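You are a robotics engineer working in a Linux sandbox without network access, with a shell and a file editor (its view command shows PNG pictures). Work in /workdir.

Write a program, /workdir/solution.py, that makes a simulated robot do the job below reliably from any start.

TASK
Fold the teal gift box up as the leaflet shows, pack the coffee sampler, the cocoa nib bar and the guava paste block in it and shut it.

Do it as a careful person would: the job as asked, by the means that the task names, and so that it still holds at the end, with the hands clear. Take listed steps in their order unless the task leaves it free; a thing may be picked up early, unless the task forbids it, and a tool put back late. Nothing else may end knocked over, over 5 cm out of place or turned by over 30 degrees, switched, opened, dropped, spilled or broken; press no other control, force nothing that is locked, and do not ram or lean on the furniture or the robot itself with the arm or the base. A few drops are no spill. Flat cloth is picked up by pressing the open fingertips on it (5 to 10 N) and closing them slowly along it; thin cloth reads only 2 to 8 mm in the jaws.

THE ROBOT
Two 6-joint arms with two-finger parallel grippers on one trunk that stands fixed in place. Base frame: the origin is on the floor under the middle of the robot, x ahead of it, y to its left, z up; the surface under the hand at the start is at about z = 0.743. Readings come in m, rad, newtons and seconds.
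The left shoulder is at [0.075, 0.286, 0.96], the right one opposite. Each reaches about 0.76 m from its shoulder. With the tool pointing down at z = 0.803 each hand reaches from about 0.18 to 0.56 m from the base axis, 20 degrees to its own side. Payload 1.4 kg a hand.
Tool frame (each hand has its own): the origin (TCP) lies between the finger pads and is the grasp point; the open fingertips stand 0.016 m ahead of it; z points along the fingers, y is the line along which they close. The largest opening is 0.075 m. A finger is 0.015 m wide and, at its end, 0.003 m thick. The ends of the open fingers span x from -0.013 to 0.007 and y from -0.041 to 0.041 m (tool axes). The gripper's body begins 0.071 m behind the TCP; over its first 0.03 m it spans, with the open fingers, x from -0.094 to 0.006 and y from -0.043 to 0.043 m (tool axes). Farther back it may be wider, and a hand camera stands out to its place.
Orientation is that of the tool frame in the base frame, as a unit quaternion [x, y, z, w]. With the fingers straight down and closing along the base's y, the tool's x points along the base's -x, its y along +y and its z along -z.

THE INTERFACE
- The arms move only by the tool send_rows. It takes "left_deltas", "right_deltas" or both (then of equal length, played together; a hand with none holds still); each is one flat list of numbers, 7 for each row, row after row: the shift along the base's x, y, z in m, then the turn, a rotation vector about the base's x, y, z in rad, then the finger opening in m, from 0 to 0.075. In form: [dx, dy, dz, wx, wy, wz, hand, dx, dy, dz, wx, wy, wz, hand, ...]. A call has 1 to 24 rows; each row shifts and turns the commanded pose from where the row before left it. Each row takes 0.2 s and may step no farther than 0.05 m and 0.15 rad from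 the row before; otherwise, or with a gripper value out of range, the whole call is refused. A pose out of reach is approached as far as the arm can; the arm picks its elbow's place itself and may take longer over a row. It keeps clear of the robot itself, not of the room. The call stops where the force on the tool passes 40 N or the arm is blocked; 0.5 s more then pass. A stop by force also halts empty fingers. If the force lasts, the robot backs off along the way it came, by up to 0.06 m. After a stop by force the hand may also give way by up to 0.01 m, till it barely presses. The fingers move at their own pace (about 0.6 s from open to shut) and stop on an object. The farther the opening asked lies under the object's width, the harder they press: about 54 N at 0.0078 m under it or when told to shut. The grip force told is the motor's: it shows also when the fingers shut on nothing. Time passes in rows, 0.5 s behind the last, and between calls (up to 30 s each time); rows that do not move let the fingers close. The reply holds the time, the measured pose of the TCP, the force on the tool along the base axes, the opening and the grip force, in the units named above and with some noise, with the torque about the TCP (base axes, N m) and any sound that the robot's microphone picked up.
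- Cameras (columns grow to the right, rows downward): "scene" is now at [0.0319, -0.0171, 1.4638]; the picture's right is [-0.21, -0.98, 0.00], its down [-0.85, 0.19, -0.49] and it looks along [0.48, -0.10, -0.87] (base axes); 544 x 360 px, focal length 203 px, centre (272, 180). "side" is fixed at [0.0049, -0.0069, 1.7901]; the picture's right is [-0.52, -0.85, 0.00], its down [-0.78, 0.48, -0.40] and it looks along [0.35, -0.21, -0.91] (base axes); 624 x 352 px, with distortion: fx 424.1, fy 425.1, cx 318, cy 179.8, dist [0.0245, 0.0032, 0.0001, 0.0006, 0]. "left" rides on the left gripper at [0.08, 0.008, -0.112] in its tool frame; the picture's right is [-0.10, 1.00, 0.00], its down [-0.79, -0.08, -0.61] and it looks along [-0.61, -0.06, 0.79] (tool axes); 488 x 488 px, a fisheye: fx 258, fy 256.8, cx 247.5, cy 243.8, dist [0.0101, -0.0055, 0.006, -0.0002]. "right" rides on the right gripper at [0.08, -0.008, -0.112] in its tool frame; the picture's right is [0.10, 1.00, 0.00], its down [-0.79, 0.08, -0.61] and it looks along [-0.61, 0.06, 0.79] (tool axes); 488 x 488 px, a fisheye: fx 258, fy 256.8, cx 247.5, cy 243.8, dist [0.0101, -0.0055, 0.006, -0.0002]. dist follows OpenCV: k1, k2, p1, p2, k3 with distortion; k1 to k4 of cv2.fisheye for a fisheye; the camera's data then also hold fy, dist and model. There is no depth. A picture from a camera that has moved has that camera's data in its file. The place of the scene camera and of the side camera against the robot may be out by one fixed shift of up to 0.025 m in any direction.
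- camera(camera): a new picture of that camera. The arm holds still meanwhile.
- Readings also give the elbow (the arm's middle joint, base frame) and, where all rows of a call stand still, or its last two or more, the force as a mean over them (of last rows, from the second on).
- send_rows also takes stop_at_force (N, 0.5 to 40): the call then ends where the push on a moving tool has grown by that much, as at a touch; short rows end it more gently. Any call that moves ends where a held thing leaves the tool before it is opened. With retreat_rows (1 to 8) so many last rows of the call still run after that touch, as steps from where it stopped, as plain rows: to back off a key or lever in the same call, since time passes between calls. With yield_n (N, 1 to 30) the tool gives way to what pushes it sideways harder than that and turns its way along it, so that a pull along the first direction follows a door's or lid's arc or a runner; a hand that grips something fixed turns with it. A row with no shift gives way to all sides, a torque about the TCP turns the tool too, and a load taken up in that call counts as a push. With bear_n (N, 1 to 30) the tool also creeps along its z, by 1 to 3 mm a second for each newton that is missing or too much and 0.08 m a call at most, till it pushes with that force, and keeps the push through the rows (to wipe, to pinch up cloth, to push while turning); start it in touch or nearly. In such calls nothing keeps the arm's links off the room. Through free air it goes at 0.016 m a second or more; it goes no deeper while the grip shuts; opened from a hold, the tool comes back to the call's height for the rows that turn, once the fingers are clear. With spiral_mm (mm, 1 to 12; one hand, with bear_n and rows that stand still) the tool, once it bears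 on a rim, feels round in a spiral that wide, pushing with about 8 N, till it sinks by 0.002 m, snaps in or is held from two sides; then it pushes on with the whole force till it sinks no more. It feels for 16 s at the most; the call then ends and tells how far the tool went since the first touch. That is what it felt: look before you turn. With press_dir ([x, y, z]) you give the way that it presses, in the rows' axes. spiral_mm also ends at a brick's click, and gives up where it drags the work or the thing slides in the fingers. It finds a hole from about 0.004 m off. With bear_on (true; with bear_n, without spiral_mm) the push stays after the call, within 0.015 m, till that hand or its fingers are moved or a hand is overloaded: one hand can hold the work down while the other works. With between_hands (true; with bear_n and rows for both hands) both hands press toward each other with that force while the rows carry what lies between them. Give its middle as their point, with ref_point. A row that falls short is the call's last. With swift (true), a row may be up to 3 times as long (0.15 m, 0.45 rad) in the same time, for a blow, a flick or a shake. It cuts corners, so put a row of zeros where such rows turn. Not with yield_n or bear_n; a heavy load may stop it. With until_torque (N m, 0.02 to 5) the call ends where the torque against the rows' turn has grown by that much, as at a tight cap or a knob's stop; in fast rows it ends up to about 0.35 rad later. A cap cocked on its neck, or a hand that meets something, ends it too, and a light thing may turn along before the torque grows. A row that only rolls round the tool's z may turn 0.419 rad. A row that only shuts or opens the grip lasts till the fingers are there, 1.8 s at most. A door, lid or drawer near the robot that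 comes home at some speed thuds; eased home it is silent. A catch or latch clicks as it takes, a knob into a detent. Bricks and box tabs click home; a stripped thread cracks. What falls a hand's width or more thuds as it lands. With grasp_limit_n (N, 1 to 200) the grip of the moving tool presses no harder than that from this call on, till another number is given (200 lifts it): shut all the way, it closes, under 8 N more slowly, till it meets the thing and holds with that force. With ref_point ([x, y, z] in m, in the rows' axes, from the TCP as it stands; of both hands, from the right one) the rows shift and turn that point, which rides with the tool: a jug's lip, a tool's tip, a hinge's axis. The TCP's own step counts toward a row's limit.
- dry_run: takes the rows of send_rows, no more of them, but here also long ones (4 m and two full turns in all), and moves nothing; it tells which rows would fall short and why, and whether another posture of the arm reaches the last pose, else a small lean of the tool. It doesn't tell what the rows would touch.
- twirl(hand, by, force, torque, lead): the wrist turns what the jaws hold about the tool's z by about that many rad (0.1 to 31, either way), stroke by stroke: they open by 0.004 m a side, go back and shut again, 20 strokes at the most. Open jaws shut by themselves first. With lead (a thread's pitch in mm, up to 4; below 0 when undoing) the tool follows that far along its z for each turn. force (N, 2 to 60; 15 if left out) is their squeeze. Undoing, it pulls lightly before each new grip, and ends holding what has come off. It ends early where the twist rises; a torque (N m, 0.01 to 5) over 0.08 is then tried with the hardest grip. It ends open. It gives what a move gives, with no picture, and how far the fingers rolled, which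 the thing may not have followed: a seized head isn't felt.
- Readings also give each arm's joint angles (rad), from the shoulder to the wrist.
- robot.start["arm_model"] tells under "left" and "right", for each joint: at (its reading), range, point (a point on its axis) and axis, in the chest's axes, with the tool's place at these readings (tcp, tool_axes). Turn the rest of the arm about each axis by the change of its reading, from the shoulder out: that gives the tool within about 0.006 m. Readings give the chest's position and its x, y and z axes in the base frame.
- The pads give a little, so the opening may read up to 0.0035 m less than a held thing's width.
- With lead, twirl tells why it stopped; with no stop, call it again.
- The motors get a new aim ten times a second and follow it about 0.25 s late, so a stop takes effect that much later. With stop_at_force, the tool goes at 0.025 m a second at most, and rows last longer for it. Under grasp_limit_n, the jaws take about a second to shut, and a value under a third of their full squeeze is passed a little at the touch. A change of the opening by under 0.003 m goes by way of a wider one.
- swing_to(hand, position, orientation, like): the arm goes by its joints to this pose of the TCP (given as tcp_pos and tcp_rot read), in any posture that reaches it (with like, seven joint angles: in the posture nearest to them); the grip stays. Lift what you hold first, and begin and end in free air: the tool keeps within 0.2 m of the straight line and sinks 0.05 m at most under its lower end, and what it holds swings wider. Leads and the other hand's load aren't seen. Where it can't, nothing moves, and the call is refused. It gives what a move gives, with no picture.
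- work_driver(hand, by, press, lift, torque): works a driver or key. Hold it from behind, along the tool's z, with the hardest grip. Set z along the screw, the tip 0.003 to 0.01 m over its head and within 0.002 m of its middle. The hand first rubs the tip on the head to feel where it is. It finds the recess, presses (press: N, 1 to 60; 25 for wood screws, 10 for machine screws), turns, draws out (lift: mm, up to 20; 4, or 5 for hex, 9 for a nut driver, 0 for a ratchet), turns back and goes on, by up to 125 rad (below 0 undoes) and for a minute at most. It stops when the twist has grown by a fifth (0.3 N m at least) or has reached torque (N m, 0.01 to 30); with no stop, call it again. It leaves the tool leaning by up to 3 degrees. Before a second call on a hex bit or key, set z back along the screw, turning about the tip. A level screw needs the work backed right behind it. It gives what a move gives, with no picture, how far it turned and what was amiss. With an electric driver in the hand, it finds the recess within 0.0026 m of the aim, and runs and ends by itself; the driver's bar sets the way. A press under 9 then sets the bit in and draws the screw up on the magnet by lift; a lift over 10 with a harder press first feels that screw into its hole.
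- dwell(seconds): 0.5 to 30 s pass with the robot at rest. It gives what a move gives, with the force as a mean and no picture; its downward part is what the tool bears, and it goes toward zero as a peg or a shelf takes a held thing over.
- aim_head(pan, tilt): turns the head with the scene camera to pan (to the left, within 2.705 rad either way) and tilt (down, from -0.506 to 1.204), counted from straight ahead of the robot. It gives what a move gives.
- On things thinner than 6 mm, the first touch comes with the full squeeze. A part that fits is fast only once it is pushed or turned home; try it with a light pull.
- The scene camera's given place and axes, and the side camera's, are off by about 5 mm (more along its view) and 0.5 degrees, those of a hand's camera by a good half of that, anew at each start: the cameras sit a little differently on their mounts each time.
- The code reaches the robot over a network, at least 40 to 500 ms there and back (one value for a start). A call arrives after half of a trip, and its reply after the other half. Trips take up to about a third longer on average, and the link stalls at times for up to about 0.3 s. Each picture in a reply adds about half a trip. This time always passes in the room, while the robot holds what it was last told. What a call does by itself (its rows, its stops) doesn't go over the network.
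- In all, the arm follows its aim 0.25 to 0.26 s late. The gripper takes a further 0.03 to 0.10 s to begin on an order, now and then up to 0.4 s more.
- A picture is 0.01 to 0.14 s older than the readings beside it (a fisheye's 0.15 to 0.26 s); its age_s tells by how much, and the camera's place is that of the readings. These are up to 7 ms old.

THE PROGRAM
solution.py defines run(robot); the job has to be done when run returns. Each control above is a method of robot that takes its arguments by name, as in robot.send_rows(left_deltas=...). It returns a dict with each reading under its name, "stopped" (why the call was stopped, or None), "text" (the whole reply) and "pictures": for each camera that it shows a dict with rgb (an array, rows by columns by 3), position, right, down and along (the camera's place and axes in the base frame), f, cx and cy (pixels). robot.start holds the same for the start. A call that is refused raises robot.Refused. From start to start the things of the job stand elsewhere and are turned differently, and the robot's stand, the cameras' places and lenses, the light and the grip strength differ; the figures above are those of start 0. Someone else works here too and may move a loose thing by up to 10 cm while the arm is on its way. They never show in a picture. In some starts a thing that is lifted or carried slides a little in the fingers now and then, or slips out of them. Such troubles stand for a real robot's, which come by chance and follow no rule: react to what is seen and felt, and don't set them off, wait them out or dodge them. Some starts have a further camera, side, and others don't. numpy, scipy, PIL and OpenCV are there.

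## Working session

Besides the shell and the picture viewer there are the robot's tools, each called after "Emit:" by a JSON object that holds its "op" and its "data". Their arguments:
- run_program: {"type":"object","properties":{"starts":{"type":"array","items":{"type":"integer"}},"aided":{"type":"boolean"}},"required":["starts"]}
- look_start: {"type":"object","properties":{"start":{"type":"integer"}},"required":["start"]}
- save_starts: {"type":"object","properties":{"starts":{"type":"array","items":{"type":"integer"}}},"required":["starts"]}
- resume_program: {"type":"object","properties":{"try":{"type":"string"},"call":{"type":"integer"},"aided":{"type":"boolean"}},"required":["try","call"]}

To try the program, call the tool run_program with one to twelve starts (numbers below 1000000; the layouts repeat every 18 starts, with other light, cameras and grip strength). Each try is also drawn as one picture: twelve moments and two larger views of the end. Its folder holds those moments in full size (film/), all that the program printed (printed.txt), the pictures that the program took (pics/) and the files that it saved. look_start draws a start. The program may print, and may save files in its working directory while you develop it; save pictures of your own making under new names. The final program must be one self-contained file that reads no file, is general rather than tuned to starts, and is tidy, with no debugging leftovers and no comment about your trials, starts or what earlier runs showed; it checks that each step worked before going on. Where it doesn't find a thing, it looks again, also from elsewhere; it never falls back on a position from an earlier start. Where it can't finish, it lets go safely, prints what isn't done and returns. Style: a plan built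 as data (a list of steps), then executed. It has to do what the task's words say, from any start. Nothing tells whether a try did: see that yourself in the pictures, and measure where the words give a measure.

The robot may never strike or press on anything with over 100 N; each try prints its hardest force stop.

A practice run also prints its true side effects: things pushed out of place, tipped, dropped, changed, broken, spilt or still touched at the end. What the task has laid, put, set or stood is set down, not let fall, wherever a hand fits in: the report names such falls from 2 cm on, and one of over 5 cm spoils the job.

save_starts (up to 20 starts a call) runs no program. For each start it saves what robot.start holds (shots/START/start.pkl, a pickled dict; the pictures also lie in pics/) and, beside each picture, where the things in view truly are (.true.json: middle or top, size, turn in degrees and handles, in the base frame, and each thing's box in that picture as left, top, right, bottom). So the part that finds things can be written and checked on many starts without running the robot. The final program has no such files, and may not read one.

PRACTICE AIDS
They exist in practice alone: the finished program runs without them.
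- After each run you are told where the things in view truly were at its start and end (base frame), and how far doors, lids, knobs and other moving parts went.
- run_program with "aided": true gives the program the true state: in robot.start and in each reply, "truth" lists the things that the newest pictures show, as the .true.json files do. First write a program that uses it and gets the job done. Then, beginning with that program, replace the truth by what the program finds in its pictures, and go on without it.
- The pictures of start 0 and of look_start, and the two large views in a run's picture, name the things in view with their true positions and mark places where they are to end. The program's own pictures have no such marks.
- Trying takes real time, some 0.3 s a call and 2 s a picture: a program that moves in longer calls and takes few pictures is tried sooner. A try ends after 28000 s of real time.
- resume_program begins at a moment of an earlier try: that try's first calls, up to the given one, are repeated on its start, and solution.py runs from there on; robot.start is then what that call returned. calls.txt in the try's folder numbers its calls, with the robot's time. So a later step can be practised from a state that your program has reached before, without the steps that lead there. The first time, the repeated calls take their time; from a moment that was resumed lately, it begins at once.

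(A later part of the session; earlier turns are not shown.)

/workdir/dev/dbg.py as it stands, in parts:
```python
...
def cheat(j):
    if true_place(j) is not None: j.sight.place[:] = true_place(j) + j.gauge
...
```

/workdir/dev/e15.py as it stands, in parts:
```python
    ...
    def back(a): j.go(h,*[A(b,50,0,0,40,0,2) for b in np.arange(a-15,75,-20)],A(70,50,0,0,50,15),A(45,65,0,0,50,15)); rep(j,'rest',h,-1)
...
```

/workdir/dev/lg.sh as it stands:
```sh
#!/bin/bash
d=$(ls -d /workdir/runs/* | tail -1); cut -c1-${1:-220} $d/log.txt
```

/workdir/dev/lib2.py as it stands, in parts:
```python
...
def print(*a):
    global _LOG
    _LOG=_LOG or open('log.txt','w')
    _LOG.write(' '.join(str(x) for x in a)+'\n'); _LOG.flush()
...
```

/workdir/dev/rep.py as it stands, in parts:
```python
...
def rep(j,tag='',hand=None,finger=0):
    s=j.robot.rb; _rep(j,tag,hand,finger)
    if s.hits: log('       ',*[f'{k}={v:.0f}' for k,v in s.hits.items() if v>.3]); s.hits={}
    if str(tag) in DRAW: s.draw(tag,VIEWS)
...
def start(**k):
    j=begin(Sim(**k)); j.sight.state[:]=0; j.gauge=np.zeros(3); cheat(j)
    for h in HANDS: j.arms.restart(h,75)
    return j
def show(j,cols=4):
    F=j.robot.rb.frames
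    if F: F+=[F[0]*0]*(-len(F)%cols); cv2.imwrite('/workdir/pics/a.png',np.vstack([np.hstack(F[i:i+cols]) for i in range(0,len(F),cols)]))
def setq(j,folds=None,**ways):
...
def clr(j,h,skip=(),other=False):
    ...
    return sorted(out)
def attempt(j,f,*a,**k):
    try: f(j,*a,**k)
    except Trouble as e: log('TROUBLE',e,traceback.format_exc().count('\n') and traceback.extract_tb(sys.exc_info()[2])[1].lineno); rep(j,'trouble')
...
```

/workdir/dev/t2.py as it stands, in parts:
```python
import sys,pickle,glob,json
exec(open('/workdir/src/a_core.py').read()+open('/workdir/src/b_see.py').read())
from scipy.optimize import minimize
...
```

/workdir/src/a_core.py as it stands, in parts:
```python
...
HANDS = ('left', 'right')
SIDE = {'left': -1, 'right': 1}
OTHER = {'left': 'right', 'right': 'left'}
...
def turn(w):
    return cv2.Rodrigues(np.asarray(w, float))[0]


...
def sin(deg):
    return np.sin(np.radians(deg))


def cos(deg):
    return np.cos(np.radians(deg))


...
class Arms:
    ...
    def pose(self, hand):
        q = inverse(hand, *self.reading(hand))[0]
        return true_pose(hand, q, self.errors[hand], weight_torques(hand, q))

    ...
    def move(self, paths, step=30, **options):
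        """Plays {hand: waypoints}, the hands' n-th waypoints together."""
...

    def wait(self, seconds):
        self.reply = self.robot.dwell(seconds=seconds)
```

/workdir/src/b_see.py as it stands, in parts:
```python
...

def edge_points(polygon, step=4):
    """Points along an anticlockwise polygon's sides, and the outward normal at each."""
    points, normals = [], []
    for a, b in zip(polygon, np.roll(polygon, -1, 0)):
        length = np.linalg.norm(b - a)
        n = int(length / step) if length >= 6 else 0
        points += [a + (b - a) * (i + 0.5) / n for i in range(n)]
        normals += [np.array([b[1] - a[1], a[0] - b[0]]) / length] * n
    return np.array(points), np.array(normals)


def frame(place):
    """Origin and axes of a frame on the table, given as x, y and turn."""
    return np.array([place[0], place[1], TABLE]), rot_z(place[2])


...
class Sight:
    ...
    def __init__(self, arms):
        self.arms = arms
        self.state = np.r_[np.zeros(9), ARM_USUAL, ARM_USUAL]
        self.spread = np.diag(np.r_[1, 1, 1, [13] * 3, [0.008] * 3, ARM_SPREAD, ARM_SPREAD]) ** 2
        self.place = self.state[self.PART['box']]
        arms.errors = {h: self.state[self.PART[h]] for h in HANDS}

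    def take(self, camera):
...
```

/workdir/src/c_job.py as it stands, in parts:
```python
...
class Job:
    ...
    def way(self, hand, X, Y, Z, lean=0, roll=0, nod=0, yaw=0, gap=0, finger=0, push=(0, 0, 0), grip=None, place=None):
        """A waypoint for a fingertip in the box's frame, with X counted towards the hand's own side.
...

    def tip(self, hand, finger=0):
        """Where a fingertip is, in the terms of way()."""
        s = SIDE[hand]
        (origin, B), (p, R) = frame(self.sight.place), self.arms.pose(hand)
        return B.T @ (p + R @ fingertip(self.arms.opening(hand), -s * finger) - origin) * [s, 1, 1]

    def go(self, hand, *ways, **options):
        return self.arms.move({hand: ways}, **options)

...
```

Emit:
{"op": "resume_program", "data": {"try": "020_start4", "call": 28, "aided": true}}

```text
start 4: the program ran to its end; ended at 107 s after 21 calls; force stops 0; side effects: none; picture: runs/029_start4/film.png
truly, at the start (base frame, m): teal gift box middle [0.388, -0.04, 0.744], turned -82.0 degrees; coffee sampler middle [0.506, 0.228, 0.753], turned -143.0 degrees; teal gift box inside top [0.392, -0.039, 0.746], turned -82.0 degrees; cocoa nib bar middle [0.626, 0.323, 0.751], turned -95.0 degrees; guava paste block middle [0.291, -0.434, 0.751], turned -54.0 degrees; teal gift box right front ear middle [0.313, -0.174, 0.744], turned to -0.0 degrees (shut 90.0, open 0.0); teal gift box front wall middle [0.295, -0.052, 0.744], turned to 0.0 degrees (shut 90.0, open 0.0); teal gift box right outer wall middle [0.406, -0.169, 0.744], turned to -0.0 degrees (shut 90.0, open 0.0); teal gift box right wall top middle [0.411, -0.205, 0.744], turned to 0.0 degrees (shut 90.0, open 0.0); teal gift box right inner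 wall middle [0.416, -0.24, 0.744], turned to 0.0 degrees (shut 90.0, open 0.0); teal gift box right back ear middle [0.497, -0.148, 0.744], turned to 0.0 degrees (shut 90.0, open 0.0); teal gift box left front ear middle [0.28, 0.069, 0.744], turned to -0.0 degrees (shut 90.0, open 0.0); teal gift box back wall middle [0.482, -0.026, 0.744], turned to -0.0 degrees (shut 90.0, open 0.0); teal gift box left outer wall middle [0.37, 0.09, 0.745], turned to 0.0 degrees (shut 90.0, open 0.0); teal gift box left wall top middle [0.365, 0.126, 0.745], turned to 0.0 degrees (shut 90.0, open 0.0); teal gift box left back ear middle [0.463, 0.095, 0.744], turned to 0.0 degrees (shut 90.0, open 0.0)
truly, at the end (base frame, m): teal gift box middle [0.4, -0.005, 0.745], turned -90.0 degrees; coffee sampler middle [0.506, 0.228, 0.753], turned -143.0 degrees; teal gift box inside top [0.404, -0.005, 0.746], turned -90.0 degrees; cocoa nib bar middle [0.626, 0.323, 0.751], turned -95.0 degrees; guava paste block middle [0.291, -0.434, 0.751], turned -54.0 degrees; teal gift box right inner wall middle [0.402, -0.207, 0.746], turned to 0.9 degrees (shut 90.0, open 0.0); teal gift box left inner wall middle [0.399, 0.197, 0.746], turned to 0.0 degrees (shut 90.0, open 0.0); teal gift box right back ear middle [0.468, -0.127, 0.775], turned to 0.8 degrees (shut 90.0, open 0.0); teal gift box left back ear middle [0.467, 0.118, 0.775], turned to -0.2 degrees (shut 90.0, open 0.0); teal gift box right wall top middle [0.401, -0.172, 0.745], turned to 1.1 degrees (shut 90.0, open 0.0); teal gift box left wall top middle [0.399, 0.162, 0.745], turned to 0.4 degrees (shut 90.0, open 0.0); teal gift box right lid wing middle [0.484, -0.116, 0.868], turned to -0.0 degrees (shut 90.0, open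 0.0); teal gift box left lid wing middle [0.482, 0.106, 0.868], turned to 1.2 degrees (shut 90.0, open 0.0); teal gift box right outer wall middle [0.401, -0.136, 0.745], turned to -0.0 degrees (shut 90.0, open 0.0); teal gift box left outer wall middle [0.4, 0.126, 0.745], turned to 0.7 degrees (shut 90.0, open 0.0); teal gift box right front ear middle [0.308, -0.128, 0.745], turned to 0.2 degrees (shut 90.0, open 0.0)
truly, parts that move: teal gift box right front ear turns from 90 (shut) to 0 (open) degrees: -0 at the start, -0 to 0.2 on the way, 0.2 at the end; teal gift box front wall turns from 90 (shut) to 0 (open) degrees: 0 at the start, 0 to 0.1 on the way, 0.1 at the end; teal gift box right outer wall turns from 90 (shut) to 0 (open) degrees: -0 at the start, -2.3 to 0.1 on the way, -0 at the end; teal gift box right wall top turns from 90 (shut) to 0 (open) degrees: 0 at the start, 0 to 1.3 on the way, 1.1 at the end; teal gift box right inner wall turns from 90 (shut) to 0 (open) degrees: 0 at the start, 0 to 1.1 on the way, 0.9 at the end; teal gift box right back ear turns from 90 (shut) to 0 (open) degrees: 0 at the start, -1.8 to 14.1 on the way, 0.8 at the end; teal gift box left front ear turns from 90 (shut) to 0 (open) degrees: -0 at the start, -0 to 1.3 on the way, 1.2 at the end; teal gift box back wall turns from 90 (shut) to 0 (open) degrees: -0 at the start, -0 to 85.6 on the way, 85.1 at the end
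```

```bash
cd /workdir/dev; ./lg.sh; python3 v.py - 4 .8
```

```text
30 land r[114  54   2] g74 F[ 1 -5 23] box[370 -21 -84] 
31 shut r[114  64   0] g61 F[ 2 -5 20] box[372 -21 -84] 
32 risen r[113  60   5] g57 F[ 1  4 10] box[368 -22 -84] BW=51 RBE=14
== state bp at call 32 t=63
33 in l[134  80  37] g75 F[-1  0  0] box[368 -22 -84] BW=51 RBE=14
35 grip l[133  75  39] g3 F[1 4 0] box[363 -24 -82] BW=54 LBE=-3 LLW=2 RBE=13
36 let go l[132  73  40] g2 F[0 1 0] box[362 -24 -84] tilt1 z0.746 BW=58 RBE=2 ROW=-2
37 88 l[132  55  47] g2 F[-1  6 -2] box[362 -24 -84] tilt1 z0.747 BW=84 RBE=2 ROW=-2
39 both r[134  61  45] g2 F[2 3 0] box[367 -25 -82] tilt1 z0.747 BW=86 LBE=-2 RBE=3 ROW=-2
== state both at call 39 t=79
41 moved r[135  60  44] g2 F[2 2 0] box[395  -8 -89] tilt1 z0.747 BW=86 RBE=2 ROW=-2
42 120 r[133  40  42] g2 F[3 2 0] box[396  -6 -90] tilt1 z0.747 RBE=2 ROW=-2
43 135 r[134  32  35] g2 F[4 1 3] box[397  -5 -90] tilt1 z0.747 ROW=-2
44 146 r[135  28  36] g3 F[6 0 8] box[397  -5 -91] tilt4 z0.749 LBE=-2 RBE=-2
47 back r[135  65  44] g2 F[ -2 -10   1] box[400  -5 -90] tilt1 z0.747 BW=85
48 rest r[202  66  58] g50 F[-3 -7  1] box[400  -5 -90] 
== state bw at call 48 t=106
end t= 106.2
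```

View /workdir/pics/a.png

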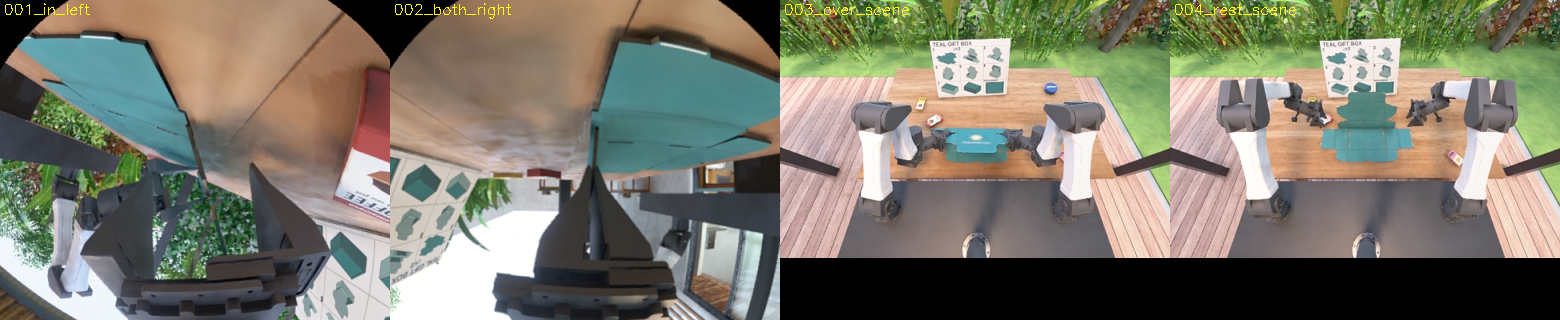

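```bash
cd /workdir/runs/029*; ls . film; python3 -c "
import cv2,glob
for f in sorted(glob.glob('film/*'))[:2]: print(f,cv2.imread(f).shape)"
```

```text
.:
calls.txt
film
film.png
log.txt
pics
printed.txt
shot001_in_left.pkl
shot002_both_right.pkl
shot003_over_scene.pkl
shot004_rest_scene.pkl
solution.py
state_both.pkl
state_bp.pkl
state_bw.pkl

film:
00_47s.png
01_56s.png
02_63s.png
03_69s.png
04_74s.png
05_79s.png
06_86s.png
07_88s.png
08_99s.png
09_106s.png
10_107s.png
11_107s.png
film/00_47s.png (400, 640, 3)
film/01_56s.png (400, 640, 3)
```

View /workdir/runs/029_start4/film/08_99s.png

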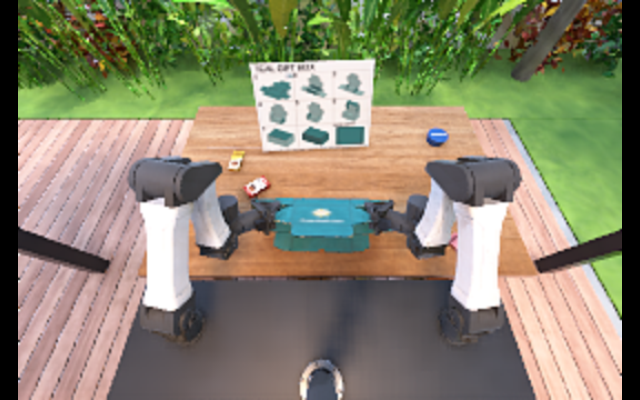

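```bash
cd /workdir/dev; cat > s2.py <<'EOF'

def ear_grip(job, hand, end, angle, gap=0, back=0, place=None):
    X, r = 133 + back, 47 + max(back - 50, 0) * 0.5
    return job.way(hand, X, end * (61.5 + r * cos(angle)), 1.5 + r * sin(angle) + np.interp(angle, [70, 90, 140], [0, 2, 4]), lean=51, roll=90, nod=end * (angle - 90), grip=gap, place=place)

def front_wall(job, top=147, rise=40, start=52):
    def at(Z, press=0, nod=2, gap=75, grip=75):
        return job.way('right', 60, -54.5, Z, roll=90, lean=15, nod=nod, finger=1, gap=gap, grip=grip, push=(0, 0, -press))
    job.arms.move({'right': [at(120), at(20)], 'left': [ear_grip(job, 'left', -1, 70, 75, 110)]})
    job.go('right', at(3), at(3, 22), step=10); rep(job, 'land', 'right', 1)
    job.go('right', *[at(3, 22, 2, 70, 0)] * 2, grasp_limit_n=15); rep(job, 'shut', 'right', 1)
    job.go('right', at(3, 20, -10, 68, 0), at(3, 12, -30, 65, 0), at(3, 10, -rise, 65, 0)); rep(job, 'risen', 'right', 1)
    G = lambda h, *a: ear_grip(job, h, -1, *a)
    job.go('left', G('left', start, 75, 45), G('left', start, 75), step=15); rep(job, 'in', 'left')
    job.go('left', *[G('left', start)] * 2, grasp_limit_n=200); rep(job, 'grip', 'left')
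    job.go('right', at(4, 4, -rise, 65), at(6, 0, -rise), job.way('right', 75, -30, 55, roll=90, lean=20, nod=-25, finger=1, gap=75), job.way('right', 170, -40, 110, roll=90, lean=35, gap=75)); rep(job, 'let go', 'left')
    job.arms.move({'left': [G('left', 88)], 'right': [G('right', 88, 75, 70)]}); rep(job, '88', 'left')
    job.go('right', G('right', 88, 75), step=15)
    job.go('right', *[G('right', 88)] * 2, grasp_limit_n=200); rep(job, 'both', 'right')
    goal = (385, 0, -90)
    job.arms.move({h: [G(h, 88, 0, 0, goal)] for h in HANDS}, step=15); job.sight.place[:] = goal
    for a in (120, 135, top):
        job.arms.move({h: [G(h, b) for b in (a - 8, a)] for h in HANDS}); rep(job, a, 'right')
    job.arms.wait(10)
    job.arms.move({h: [G(h, b) for b in (130, 115, 100, 86)] for h in HANDS}); rep(job, 'back', 'right')
    job.arms.move({h: [G(h, 86, 40)] * 3 + [G(h, 86, 40, 70)] for h in HANDS}); rep(job, 'rest', 'right')
EOF
python3 rep.py <<'EOF'
exec(open('s2.py').read())
j=start(place=(400,0,-90),folds={'BW':82,'RIW':12,'RWT':12,'LIW':12,'LWT':12}); DRAW=('risen','grip','both','147'); VIEWS=((-75,20),)
attempt(j,front_wall); show(j)
EOF
```

```text
2 land r[ 61 -56   5] g75 F[ 1  1 27] box[400   0 -90] BW=81 LIW=12 LWT=12 RIW=12 RWT=12
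        rF+:base=25
3 shut r[ 61 -57   5] g68 F[ 3 -6 26] box[399   0 -90] BW=81 LIW=12 LWT=12 RIW=12 RWT=12
        rF+:base=25 rF-:table=10 rF-:FW=19
4 risen r[ 61 -59   4] g62 F[  4 -13  12] box[402   0 -89] BW=80 FW=41 LIW=12 LWT=12 RIW=12 RWT=12
        rF+:base=355 rF-:FW=20 rF+:FW=361
5 in l[133 -90  39] g75 F[-5  0 12] box[402   0 -89] BW=80 FW=41 LIW=12 LWT=12 lid=-2 RIW=12 RWT=12
        rF+:base=350 rF-:FW=15 rF+:FW=356
6 grip l[136 -86  39] g3 F[-2 -1  6] box[404   0 -90] BW=79 FW=50 LIW=12 LWT=12 lid=-2 RIW=12 RWT=12
        rF+:base=245 rF-:FW=19 rF+:FW=254 lF+:LFE=56 lF-:LFE=50
7 let go l[130 -84  44] g2 F[-1 -1  4] box[410   1 -90] BW=81 FW=49 LIW=12 LWT=12 RIW=12 RWT=12
        rF-:FW=8 rF+:FW=17 lF+:LFE=154 lF-:LFE=141 rF+:base=25
8 88 l[130 -52  57] g2 F[ 1 -6  4] box[404  -3 -95] tilt1 z0.7471 BW=81 FW=83 LFE=-5 LIW=12 LWT=12 RIW=12 ROW=-2 RWT=12
        lF+:LFE=110 lF-:LFE=107
10 both r[138 -59  46] g3 F[ 2 -1  3] box[408   6 -91] tilt1 z0.7462 BW=81 FW=86 LFE=-2 LIW=12 LWT=12 RFE=2 RIW=12 ROW=-2 RWT=12
        lF+:LFE=103 lF-:LFE=88 rF-:RFE=56 rF+:RFE=64
12 120 r[137 -37  42] g3 F[-1 -7  1] box[388   9 -89] BW=81 FW=118 LIW=12 LWT=12 RIW=12 ROW=-2 RWT=12
        rF-:RFE=84 rF+:RFE=77 lF+:LFE=127 lF-:LFE=100
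13 135 r[136 -30  45] g3 F[  1 -10   6] box[386   9 -88] tilt5 z0.7505 BW=77 FW=128 LFE=-2 LIW=12 LLW=-2 LWT=12 lid=-3 RFE=-3 RIW=12 RWT=12
        rF-:RFE=60 rF+:RFE=50 lF+:LFE=58 lF-:LFE=57
TROUBLE the left hand cannot reach 23
13 trouble  box[386   9 -88] tilt5 z0.7505 BW=77 FW=128 LFE=-2 LIW=12 LLW=-2 LWT=12 lid=-3 RFE=-3 RIW=12 RWT=12
```

```bash
cd /workdir/src; python3 - <<'EOF'
s=open('b_see.py').read()
new='''def oblong(x0, x1, y0, y1):
    return [(x0, y0), (x1, y0), (x1, y1), (x0, y1)]


def make_panels():
    """Each panel's parent, a point and the axis of its crease, and its outline in the flat blank."""
    tuck = [(81, 247), (81, 286), (78.5, 295), (72, 301.5), (63, 304)]
    ear = [(96, 64), (147, 64), (150, 67), (150, 107.5), (126, 122), (96, 124)]
    wing = [(88, 128.5), (99, 131.5), (110, 137.5), (120, 147), (128, 157), (141, 179), (141, 219), (88, 238)]
    panels = {'base': (None, None, None, oblong(-97, 97, -60.5, 60.5)),
              'front': ('base', (0, -61.5), (-1, 0, 0), oblong(-94, 94, -125.3, -62.5)),
              'back': ('base', (0, 61.5), (1, 0, 0), oblong(-94, 94, 62.5, 125.6)),
              'lid': ('back', (0, 126.6), (1, 0, 0), oblong(-86.3, 86.3, 127.6, 245.1)),
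              'tuck': ('lid', (0, 246.1), (1, 0, 0), tuck + [(-x, y) for x, y in tuck[::-1]])}
    for hand, s in SIDE.items():
        for name, parent, crease, outline in (
                ('front ear', 'front', 95, [(x, -y) for x, y in ear[::-1]]), ('back ear', 'back', 95, ear),
                ('wing', 'lid', 87.2, wing), ('outer', 'base', 98.1, oblong(99, 162.2, -62.5, 62.5)),
                ('top', f'{hand} outer', 163.2, oblong(164, 169.2, -58.7, 58.7)),
                ('inner', f'{hand} top', 170, [(171, -58.7), (230, -56), (230, 56), (171, 58.7)])):
            panels[f'{hand} {name}'] = (parent, (s * crease, 0), (0, -s, 0), [(s * x, y) for x, y in outline[::s]])
    return panels


PANELS = make_panels()


def folded(folds):
    """For each panel, the turn and the shift that take its flat points (Z = 0 in the card's middle) to the box's frame."""
    frames = {'base': (np.eye(3), np.array([0, 0, 1.5]))}
    for name, (parent, crease, axis, _) in list(PANELS.items())[1:]:
        (R, t), bend = frames[parent], turn(np.radians(folds.get(name, 0)) * np.array(axis))
        frames[name] = (R @ bend, t + R @ (np.eye(3) - bend) @ [*crease, 0])
    return frames


def edge_points('''
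s=s.replace('def edge_points(',new,1); s=s.replace("        self.place = self.state[self.PART['box']]\n","        self.place = self.state[self.PART['box']]\n        self.folds = dict.fromkeys(list(PANELS)[1:], 0.0)\n")
open('b_see.py','w').write(s)
s=open('c_job.py').read()
s=s.replace("    def tip(self,",'''    def behind(self, hand, panel, spot, folds, force=0, off=4.5, **how):
        """A waypoint for a fingertip on the outer face of a panel, at a spot of the flat blank, pushing it."""
        mirror = np.array([SIDE[hand], 1, 1])
        R, t = folded({**self.sight.folds, **folds})[panel]
        return self.way(hand, *(mirror * (R @ (mirror * [*spot, -off]) + t)), push=mirror * R[:, 2] * force, **how)

    def tip(self,''')
open('c_job.py','w').write(s)
s=open('a_core.py').read()
s=s.replace("    def wait(self,",'''    def miss(self, hand, way):
        """From where a waypoint's fingertip is to where it should be."""
        p, R = self.pose(hand)
        return way.p + way.R @ way.point - p - R @ way.point

    def settle(self, hand, within=1.5):
        """Aims further until the hand has got to its last waypoint."""
        goal, extra = self.way[hand], np.zeros(3)
        for _ in range(4):
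            miss = self.miss(hand, goal)
            if np.linalg.norm(miss) < within:
                break
            extra = np.clip(extra + miss, -20, 20)
            self.move({hand: [goal._replace(p=goal.p + extra)]})

    def wait(self,''')
open('a_core.py','w').write(s)
EOF
cd ../dev; cat > s2.py <<'EOF'

def ramp(x, xs, **lists):
    return {key: np.interp(x, xs, ys) for key, ys in lists.items()}

def holder(job, hand, X, Y, force, lean=40, nod=0):
    def at(Z, press=0):
        return job.way(hand, X + (Z - 5) * 0.3, Y - (Z - 5) * sin(nod), Z, lean=lean, roll=90, nod=nod, push=(0, 0, -press))
    return [at(110), at(20)], [at(5), at(5, force)], [at(5), at(30), at(110)]

def front_wall(job, top=147):
    hand = 'right'; come, press, leave = holder(job, 'left', 55, 30, 14, nod=15)
    def at(a, r=50, force=None, off=2):
        return job.behind(hand, 'front', (55, -61.5 - r), {'front': a}, a / 35 if force is None else force, off, lean=30, roll=90, finger=-1, **ramp(a, [25, 60, 120], nod=[40, 25, 0], gap=[60, 55, 40]))
    job.arms.move({hand: [at(60, 110, 0), at(20, 85, 0)], 'left': come})
    job.go('left', *press, step=10)
    job.go(hand, at(4, 76, 0), at(4, 56, 0), step=10); rep(job, 'under', hand, -1)
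    for a in (30, 60, 90, 120, top):
        job.go(hand, at(a - 15), at(a), step=10); rep(job, a, hand, -1)
    job.arms.settle(hand); rep(job, 'top', hand, -1); job.arms.wait(10)
    job.go(hand, *[at(a, force=0) for a in (130, 110, 90, 70)], at(70, 110, 0), step=15); rep(job, 'rest', hand, -1)
    job.go('left', *leave)

def ear(job, hand, end, top=148):
    name = f"{hand} {'front' if end < 0 else 'back'} ear"
    def at(a, r=44, h=24, force=None, off=5):
        return job.behind(hand, name, (95 + r, end * (61.5 + h)), {name: a}, a / 60 if force is None else force, off,
                          **(ramp(a, [0, 90, 140], roll=[-65, -50, -20], lean=[10, 10, 5], nod=[10, 5, -5]) if end < 0 else ramp(a, [0, 60, 140], roll=[-70, -70, -70], lean=[25, 20, 10], nod=[-5, 10, 15])))
    job.go(hand, at(-20, 75, 100, 0), at(-20, 60, 30, 0), at(-12, force=0))
    for a in (30, 60, 90, 120, top):
        job.go(hand, at(a - 15), at(a), step=10); rep(job, f'{end}:{a}', hand)
    job.arms.settle(hand); rep(job, 'top', hand); job.arms.wait(10)
    job.go(hand, *[at(a, force=0) for a in (130, 110, 90, 70)], at(65, 60, 50, 0), at(65, 75, 100, 0), step=15); rep(job, 'rest', hand)

def ears(job, hand):
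    come, press, leave = holder(job, OTHER[hand], 45, 0, 10, lean=32)
    job.go(OTHER[hand], *come); job.go(OTHER[hand], *press, step=10)
    ear(job, hand, -1); ear(job, hand, 1)
    job.go(OTHER[hand], *leave)
EOF
python3 rep.py <<'EOF'
exec(open('s2.py').read())
j=start(place=(400,0,-90),folds={'BW':82,'FW':13,'RIW':12,'RWT':12,'LIW':12,'LWT':12}); DRAW=('under','top'); VIEWS=((-60,35),)
attempt(j,front_wall); j.sight.folds.update(front=85,back=81); cheat(j); attempt(j,ears,'right'); show(j)
EOF
```

```text
3 under r[  48 -118    7] g60 F[ 2 -5  7] box[400   0 -90] BW=81 LIW=12 LWT=12 RIW=12 RWT=12
        rwrist4:platform=105 lF+:base=19 rF-:FW=1
4 30 r[  52 -101   29] g59 F[ 0 -2 -6] box[400   0 -90] BW=81 FW=12 LIW=12 LWT=12 RIW=12 RWT=12
        lF+:base=19 rF-:FW=5
5 60 r[ 51 -76  51] g55 F[ 0 -2 -4] box[400   0 -90] BW=81 FW=12 LIW=12 LWT=12 RIW=12 RWT=12
        lF+:base=18
6 90 r[ 51 -43  60] g47 F[ 2 -6  1] box[400   0 -90] BW=81 FW=12 LIW=12 LWT=12 RIW=12 RWT=12
        lF+:base=17
7 120 r[ 55 -16  47] g40 F[ 2 -7  1] box[400   0 -90] BW=81 FW=12 LIW=12 LWT=12 RIW=12 RWT=12
        lF+:base=17
8 147 r[59 -6 25] g40 F[ 2 -6  2] box[400   0 -90] BW=81 FW=12 LIW=12 LWT=12 RIW=12 RWT=12
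        lF+:base=17
10 top r[ 55 -21  30] g40 F[ 4 -6  1] box[400   0 -90] BW=81 FW=12 LIW=12 LWT=12 RIW=12 RWT=12
        lF+:base=17
12 rest r[  55 -101  104] g52 F[ 0  2 -4] box[400   0 -90] BW=81 FW=12 LIW=12 LWT=12 RIW=12 RWT=12
        lF+:base=17
18 -1:30 r[134 -42  29] g-3 F[ 1 -6  2] box[400   0 -90] BW=81 FW=12 LIW=12 LWT=12 RIW=12 RWT=12
        lF+:base=17 lF-:base=8
19 -1:60 r[117 -23  31] g-3 F[ 3 -6  2] box[400   0 -90] BW=81 FW=12 LIW=12 LWT=12 RIW=12 RWT=12
        lF+:base=5 lF-:base=8
20 -1:90 r[ 92 -18  32] g-3 F[ 3 -6  1] box[400   0 -90] BW=81 FW=12 LIW=12 LWT=12 RIW=12 RWT=12
        lF+:base=5 lF-:base=8
21 -1:120 r[ 69 -29  31] g-3 F[ 4 -6  1] box[400   0 -90] BW=81 FW=12 LIW=12 LWT=12 RIW=12 RWT=12
        lF+:base=6 lF-:base=8
22 -1:148 r[ 56 -50  29] g-3 F[ 4 -6  1] box[400   0 -90] BW=81 FW=12 LIW=12 LWT=12 RIW=12 RWT=12
        lF+:base=6 lF-:base=8
23 top r[ 60 -37  28] g-3 F[ 3 -8  1] box[400   0 -90] BW=81 FW=12 LIW=12 LWT=12 RIW=12 RWT=12
        lF+:base=6 lF-:base=8
25 rest r[131  -5 107] g-3 F[-1 -1 -3] box[400   0 -90] BW=81 FW=12 LIW=12 LWT=12 RIW=12 RWT=12
        lF+:base=6 lF-:base=8
27 1:30 r[135  50  28] g-3 F[ 0  8 -2] box[400   0 -90] BW=86 FW=12 LIW=12 LWT=12 RBE=29 RIW=12 RWT=12
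        lF+:base=9 lF-:base=11 rF+:RBE=1 rF-:RBE=1
28 1:60 r[134  38  28] g-3 F[ 5  8 -2] box[400   0 -90] BW=92 FW=12 LIW=12 LWT=12 lid=6 RBE=40 RIW=12 RLW=-6 RWT=12
        lF+:base=10 lF-:base=12 rF-:RBE=2 rpalm:RLW=6
29 1:90 r[121  37  32] g-3 F[ 3  5 -1] box[405   3 -86] BW=83 FW=12 LIW=12 LWT=12 lid=-2 RBE=61 RIW=12 RLW=34 RWT=11
        lF+:base=12 lF-:base=11 rpalm:RLW=17 rF-:RBE=1 lpalm:lid=1 rF+:RBE=1 lwrist4:LLW=1
30 1:120 r[76 32 35] g-3 F[ 5 -6  2] box[405   3 -86] BW=81 FW=12 LIW=12 LWT=12 RBE=116 RIW=12 RLW=14 RWT=12
        lF+:base=13 lF-:base=9 rF+:RBE=2
31 1:148 r[57 48 36] g-3 F[ 5 -7  2] box[405   3 -86] BW=75 FW=12 LIW=12 LWT=12 RBE=142 RIW=12 RLW=14 RWT=12
        lF+:base=9 lF-:base=5 rF+:RBE=2
33 top r[61 39 29] g-3 F[-1  5  0] box[405   3 -86] BW=83 FW=12 LIW=12 LWT=12 lid=-2 RBE=136 RIW=12 RLW=12 RWT=12
        lF+:base=9 lF-:base=6 rF+:RBE=2
35 rest r[131  12 110] g-3 F[-1 -1 -3] box[405   3 -86] BW=81 FW=12 LIW=12 LWT=12 RBE=80 RIW=12 RLW=14 RWT=12
        lF+:base=13 lF-:base=9 rF+:RBE=2
```

```bash
cd /workdir/dev; python3 - <<'EOF'
s=open('rep.py').read()
s=s.replace("def attempt(","""SHORT={'front':'FW','back':'BW','lid':'lid','tuck':'TF',**{f'{h} {a}':h[0].upper()+b for h in HANDS for a,b in(('front ear','FE'),('back ear','BE'),('wing','LW'),('outer','OW'),('top','WT'),('inner','IW'))}}
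def dp(j,hand,steps,wayf,foldf,skip,leans,nods,rolls,cap=14,smooth=.04,others={}):
    import itertools
    G=np.array(list(itertools.product(leans,nods,rolls)),float); Rs=Rotation.from_matrix([j.way(hand,0,0,0,lean=a,nod=b,roll=c).R for a,b,c in G]).as_quat(); D=np.degrees(2*np.arccos(np.clip(np.abs(Rs@Rs.T),0,1)))
    def one(a,g):
        mg=setq(j,{SHORT[k]:v for k,v in {**j.sight.folds,**foldf(a)}.items()},**others,**{hand:wayf(a,lean=g[0],nod=g[1],roll=g[2])})
        return mg,([x for x in clr(j,hand,skip,bool(others)) if x[0]!=0]+[(40,'')] if mg>.1 else [(-30,'ik')])
    cost=0; back=[]
    for a in steps:
        c=np.array([(cap-min(cap,cl[0][0],mg*50))**2/cap for mg,cl in(one(a,g) for g in G)])
        T=np.add(cost,np.zeros(len(G)))[:,None]+smooth*D**2/30; back.append(T.argmin(0)); cost=T.min(0)+c
    k=cost.argmin(); out=[]
    for b in back[::-1]: out.append(G[k]); k=b[k]
    for a,g in zip(steps,out[::-1]): mg,cl=one(a,g); print(a,'lean,nod,roll',g,round(mg,2),cl[:3])
def attempt(""")
open('rep.py','w').write(s)
EOF
time python3 rep.py <<'EOF'
j=start(place=(390,0,-90)); j.sight.folds.update({'front':85,'back':83,'right inner':12,'right top':12,'right front ear':85})
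name='right back ear'
dp(j,'right',(-10,20,50,80,115,148),lambda a,**k:j.behind('right',name,(139,61.5+26),{name:a},0,7,**k),lambda a:{name:a},('RBE',),range(0,61,10),range(-20,51,10),range(-75,106,15))
name='right front ear'; j.sight.folds['right back ear']=0
dp(j,'right',(-10,20,50,80,115,148),lambda a,**k:j.behind('right',name,(139,-61.5-26),{name:a},0,7,**k),lambda a:{name:a},('RFE',),range(0,61,10),range(-30,31,10),range(-75,106,15))
EOF
```

```text
-10 lean,nod,roll [ 40. -20.  75.] 0.31 [(6.4, 'F-1:RBE'), (9.4, 'palm:RLW'), (10.4, 'F+1:RBE')]
20 lean,nod,roll [ 50. -20.  60.] 0.45 [(13.6, 'F-1:RBE'), (16.3, 'palm:RLW'), (18.3, 'F+1:RBE')]
50 lean,nod,roll [50. 20. 60.] 0.73 [(11.2, 'F-1:RBE'), (11.9, 'F+2:RLW'), (11.9, 'F+3:RLW')]
80 lean,nod,roll [50. 20. 75.] 0.73 [(15.8, 'F-1:RBE'), (16.2, 'F+1:RBE'), (16.2, 'cam:table')]
115 lean,nod,roll [40. 20. 75.] 0.79 [(13.9, 'F+1:RBE'), (14.2, 'F-1:RFE'), (15.0, 'F-2:RFE')]
148 lean,nod,roll [40. 20. 75.] 0.88 [(14.1, 'cam:RIW'), (15.6, 'F-2:RFE'), (15.6, 'F-3:RFE')]
-10 lean,nod,roll [20. 30. 75.] 0.3 [(10.3, 'F+1:RFE'), (15.1, 'F-1:RFE'), (22.8, 'F+2:RFE')]
20 lean,nod,roll [40. 30. 75.] 0.25 [(13.1, 'F+1:RFE'), (15.0, 'F-1:RFE'), (20.1, 'F-0:ROW')]
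50 lean,nod,roll [50. 20. 75.] 0.48 [(13.7, 'cam:table'), (15.1, 'F-1:RFE'), (21.6, 'F-0:ROW')]
80 lean,nod,roll [50.  0. 90.] 0.7 [(13.8, 'F-1:RFE'), (15.0, 'F+1:RFE'), (22.5, 'cam:table')]
115 lean,nod,roll [ 40. -10.  90.] 0.83 [(11.8, 'F-1:RFE'), (14.8, 'F+1:RFE'), (23.5, 'cam:RIW')]
148 lean,nod,roll [ 40. -10.  90.] 0.84 [(15.8, 'F+1:RFE'), (16.3, 'F-2:RFE'), (16.5, 'cam:RIW')]
real	0m14.466s
user	0m14.562s
sys	0m0.089s
```

```bash
cd /workdir/dev; time python3 rep.py <<'EOF'
j=start(place=(390,0,-90)); j.sight.folds.update({'front':85,'back':83,**{f'{h} {e} ear':88 for h in HANDS for e in('front','back')}})
T=[0,1,2,3,4,5,6,7]; O=[0,25,55,85,90,90,90,90]; B=[24,34,50,72,100,130,155,172]; GAP=[0,0,0,0,60,50,35,20]
F=lambda t:{'right outer':O[t],'right top':B[t]/2,'right inner':B[t]/2}
hold=j.way('left',45,0,5,lean=32,roll=90)
for Y in(0,-20):
  dp(j,'right',T,lambda t,**k:j.behind('right','right inner',(212 if t else 220,Y),F(t),0,7,gap=GAP[t],finger=-1,**k),F,('RIW','ROW'),range(-20,61,10),range(-10,51,10),range(-30,31,15),others=dict(left=hold))
EOF
```

```text
0 lean,nod,roll [ 60.  30. -15.] 0.41 [(14.1, 'palm:table'), (14.4, 'cam:table'), (14.7, 'F-1:RIW')]
1 lean,nod,roll [50. 20.  0.] 0.64 [(12.7, 'F-1:RIW'), (16.9, 'F+1:RIW'), (26.6, 'F-2:RIW')]
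2 lean,nod,roll [30. 20.  0.] 0.89 [(19.7, 'F-1:RIW'), (24.3, 'F+1:RIW'), (32.0, 'F-2:RIW')]
3 lean,nod,roll [10. 20.  0.] 1.06 [(15.5, 'F+2:RLW'), (15.5, 'F+3:RLW'), (16.2, 'F+2:lid')]
4 lean,nod,roll [ 0. 20.  0.] 1.02 [(12.4, 'F+0:RWT'), (14.5, 'F+2:RLW'), (14.5, 'F+3:RLW')]
5 lean,nod,roll [ 0. 20.  0.] 1.06 [(7.1, 'F+0:RFE'), (7.9, 'F+0:RWT'), (8.1, 'F+0:RBE')]
6 lean,nod,roll [10. 20.  0.] 1.0 [(3.7, 'F+0:RBE'), (5.1, 'F+2:RLW'), (5.1, 'F+3:RLW')]
7 lean,nod,roll [ 0. 20.  0.] 1.06 [(-1.1, 'F+0:ROW'), (-1.1, 'F+1:ROW'), (0.1, 'F+1:RFE')]
0 lean,nod,roll [ 60.  30. -15.] 0.41 [(14.1, 'palm:table'), (14.4, 'cam:table'), (14.7, 'F-1:RIW')]
1 lean,nod,roll [ 60.  30. -15.] 0.42 [(15.8, 'F-1:RIW'), (20.5, 'F+1:RIW'), (28.9, 'F-2:RIW')]
2 lean,nod,roll [ 50.  40. -15.] 0.49 [(25.0, 'F-1:RIW'), (27.7, 'F+1:RIW'), (36.9, 'F-2:RIW')]
3 lean,nod,roll [ 40.  40. -15.] 0.5 [(21.7, 'F+1:RIW'), (23.7, 'F-1:RIW'), (32.9, 'F+2:RIW')]
4 lean,nod,roll [ 30.  40. -15.] 0.48 [(13.2, 'F+1:ROW'), (15.2, 'F+1:RFE'), (17.5, 'F+0:RWT')]
5 lean,nod,roll [20. 50.  0.] 0.41 [(7.9, 'F-1:RIW'), (8.2, 'F-2:FW'), (8.5, 'F-1:FW')]
6 lean,nod,roll [20. 20.  0.] 0.83 [(6.2, 'F-1:RIW'), (7.3, 'F-2:RIW'), (10.1, 'F-2:RWT')]
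7 lean,nod,roll [ 0. 20.  0.] 1.02 [(-1.1, 'F+0:ROW'), (-1.1, 'F+1:ROW'), (0.1, 'F+0:RFE')]
real	0m11.730s
user	0m11.830s
sys	0m0.073s
```

```bash
cd /workdir/dev; python3 - <<'EOF'
s=open('s2.py').read()
s=s.replace("nod=[40, 25, 0]","nod=[30, 22, 0]")
a=s.index("**(ramp(a, [0, 90, 140], roll"); b=s.index("\n",a)
s=s[:a]+"lean=44, roll=75, nod=np.interp(a, [15, 60, 115], [20, 15, -10] if end < 0 else [-20, 20, 20]))"+s[b:]
s=s.replace("job.go(hand, at(-20, 75, 100, 0), at(-20, 60, 30, 0), at(-12, force=0))","job.go(hand, at(-10, 100, 100, 0), at(-10, 85, 30, 0), at(-15, force=0))").replace("at(65, 60, 50, 0), at(65, 75, 100, 0)","at(60, 60, 35, 0), at(60, 90, 100, 0)").replace("h=24,","h=26,")
s+='''
def roll(job, hand, pause=None):
    come, press, leave = holder(job, OTHER[hand], 45, 0, 12, lean=32)
    T = range(8)
    def at(t, spot=212, force=None, off=4):
        outer, bend = np.interp(t, T, [0, 25, 55, 85, 90, 90, 90, 90]), np.interp(t, T, [0, 32, 50, 70, 100, 130, 155, 175])
        folds = {f'{hand} outer': outer, f'{hand} top': bend / 2, f'{hand} inner': bend / 2}
        how = ramp(t, T, lean=[58, 50, 32, 12, 3, 0, 0, 0], gap=[0, 0, 0, 0, 62, 52, 34, 18], force=[0, 1, 1.5, 2, 2.5, 2, 1, 0])
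        if force is not None: how['force'] = force
        return job.behind(hand, f'{hand} inner', (spot, -5), folds, off=off, finger=-1, nod=25, **how)
    job.arms.move({hand: [at(0, 255, off=-90), at(0, 250, off=-20)], OTHER[hand]: come}); job.go(OTHER[hand], *press, step=10)
    job.go(hand, at(0, 245, off=-3), at(0, off=-3), step=10); rep(job, 'under', hand, -1)
    for t in range(1, 8):
        job.go(hand, at(t - 0.5), at(t), step=10); rep(job, f'roll{t}', hand, -1)
        if pause: pause(t)
    w = job.way(hand, 94.5, -5, 22, nod=25, grip=0)
    job.go(hand, w, w, w, grasp_limit_n=200); rep(job, 'click', hand, -1)
    job.go(hand, *[w._replace(grip=30)] * 3, job.way(hand, 94.5, -40, 100, nod=25, grip=30)); rep(job, 'rest', hand, -1)
    job.go(OTHER[hand], *leave)
'''
open('s2.py','w').write(s)
EOF
python3 rep.py <<'EOF' | grep -v "^        l[F+-]*:base=[0-9]* *\(lF.:base=[0-9]*\)\?$" | sed 's/LIW=12 LWT=12//'
exec(open('s2.py').read())
j=start(place=(400,0,-90),folds={'BW':82,'FW':13,'RIW':12,'RWT':12,'LIW':12,'LWT':12}); DRAW=('roll2','roll4','roll6','click'); VIEWS=((-60,35),)
attempt(j,front_wall); j.sight.folds.update(front=85,back=81); cheat(j); attempt(j,ears,'right'); cheat(j); attempt(j,roll,'right'); show(j)
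EOF
```

```text
3 under r[  59 -137    4] g60 F[ 12 -17  27] box[400   0 -90] BW=81 FW=12  RIW=12 RWT=12
        lF+:base=18 rF-:table=33
4 30 r[  57 -118   19] g60 F[ 0 -4 -5] box[400   0 -89] BW=81 FW=22  RIW=12 RWT=12
        rF-:table=33 lF+:base=20 rF-:FW=3
5 60 r[  57 -107   38] g56 F[ 2 -9  2] box[400   0 -89] BW=81 FW=43 LIW=12 LWT=11 RIW=12 RWT=12
        lF+:base=19 rF-:FW=5
6 90 r[ 54 -70  52] g48 F[  3 -10   3] box[400   0 -89] BW=81 FW=80  RIW=12 RWT=12
        lF+:base=42 rF-:FW=11
7 120 r[ 54 -44  49] g41 F[  2 -10   5] box[400   0 -89] BW=81 FW=111  RIW=12 RWT=12
        lF+:base=20 rF-:FW=5
8 147 r[ 54 -24  36] g41 F[ 3 -9  8] box[401   0 -89] BW=81 FW=141 LFE=-17  RFE=-17 RIW=12 RWT=12
        lF+:base=26 rF-:FW=7
12 top r[ 54 -18  32] g40 F[-3  3  5] box[403   0 -88] BW=81 FW=147 LFE=-20  RFE=-20 RIW=12 RWT=12
        lF+:base=25 rF-:FW=7
14 rest r[  55 -101  104] g52 F[ 0  1 -4] box[403   0 -88] BW=81 FW=87  RIW=12 RWT=12
        lF+:base=24 rF-:FW=7
19 -1:30 r[135 -49  28] g-3 F[-1 -7  3] box[403   0 -88] BW=81 FW=91  RFE=23 RIW=12 RWT=12
        lF+:base=16 lF-:base=8 rF-:RFE=1
20 -1:60 r[122 -32  28] g-3 F[ 3 -6  2] box[403   0 -88] BW=81 FW=90  RFE=56 RIW=12 RWT=12
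        lF+:base=5 lF-:base=8 rF-:RFE=1
21 -1:90 r[105 -31  28] g-3 F[ 5 -8  3] box[403   0 -88] BW=81 FW=91  RFE=84 RIW=12 RWT=12
        lF+:base=6 lF-:base=9 rF-:RFE=5 rF+:RFE=1
22 -1:120 r[ 84 -35  27] g-3 F[ 5 -7  2] box[403   0 -88] BW=81 FW=91  RFE=123 RIW=12 RWT=12
        lF+:base=6 lF-:base=9 rF-:RFE=9 rF+:RFE=8
23 -1:148 r[ 68 -43  27] g-3 F[4 8 0] box[403   0 -88] BW=81 FW=85  RFE=148 RIW=12 RWT=12
        lF+:base=7 lF-:base=10 rF+:RFE=4
27 top r[ 59 -37  31] g-3 F[ 2 -6  1] box[403   0 -88] BW=81 FW=80  RFE=145 RIW=12 RWT=12
        lF+:base=7 lF-:base=10 rF+:RFE=3
29 rest r[144   5 107] g-3 F[-2  0 -4] box[403   0 -88] BW=81 FW=87  RFE=85 RIW=12 RWT=12
        lF+:base=8 lF-:base=11 rF+:RFE=2
TROUBLE the right hand cannot reach 37
29 trouble  box[403   0 -88] BW=81 FW=87  RFE=85 RIW=12 RWT=12
32 under r[217  -2   5] g-3 F[6 5 0] box[402   1 -88] BW=81 FW=87  RFE=85 RIW=12 RWT=12
        lF+:base=6 lF-:base=9 rcam:table=16
33 roll1 r[187  -5  67] g-3 F[ 3  6 -2] box[402   1 -88] BW=81 FW=87  RFE=85 RIW=13 RWT=13
        rcam:table=5 lF+:base=9 lF-:base=13 rF-:RIW=2 rF+:RIW=1
34 roll2 r[126  -7 104] g-3 F[ 1  0 -4] box[402   1 -88] BW=81 FW=87  RFE=85 RIW=13 RWT=13
35 roll3 r[ 65 -10  88] g-3 F[ 4 -5  0] box[402   1 -88] BW=81 FW=87  RFE=85 RIW=13 RWT=13
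36 roll4 r[ 60 -14  58] g62 F[ 5 -5  1] box[402   1 -88] BW=81 FW=87  RFE=85 RIW=13 RWT=13
37 roll5 r[ 70 -13  37] g52 F[ 2 -2  3] box[402   1 -88] BW=81 FW=87  RFE=85 RIW=13 RWT=13
38 roll6 r[77 -8 29] g34 F[-1  0  3] box[402   1 -88] BW=81 FW=87  RFE=85 RIW=13 RWT=13
39 roll7 r[84 -5 25] g18 F[-1  0  3] box[402   1 -88] BW=81 FW=87  RFE=85 RIW=13 RWT=13
40 click r[92 -5 25] g3 F[-2  1  5] box[402   1 -88] BW=81 FW=87  RFE=90 RIW=13 RWT=13
        lF+:base=8 lF-:base=11 rF-:RFE=17 rF+:RFE=17
41 rest r[ 79 -40  99] g30 F[ 1  1 -4] box[402   1 -88] BW=81 FW=87  RFE=85 RIW=13 RWT=13
        lF+:base=7 lF-:base=9 rF-:RFE=17 rF+:RFE=17
```

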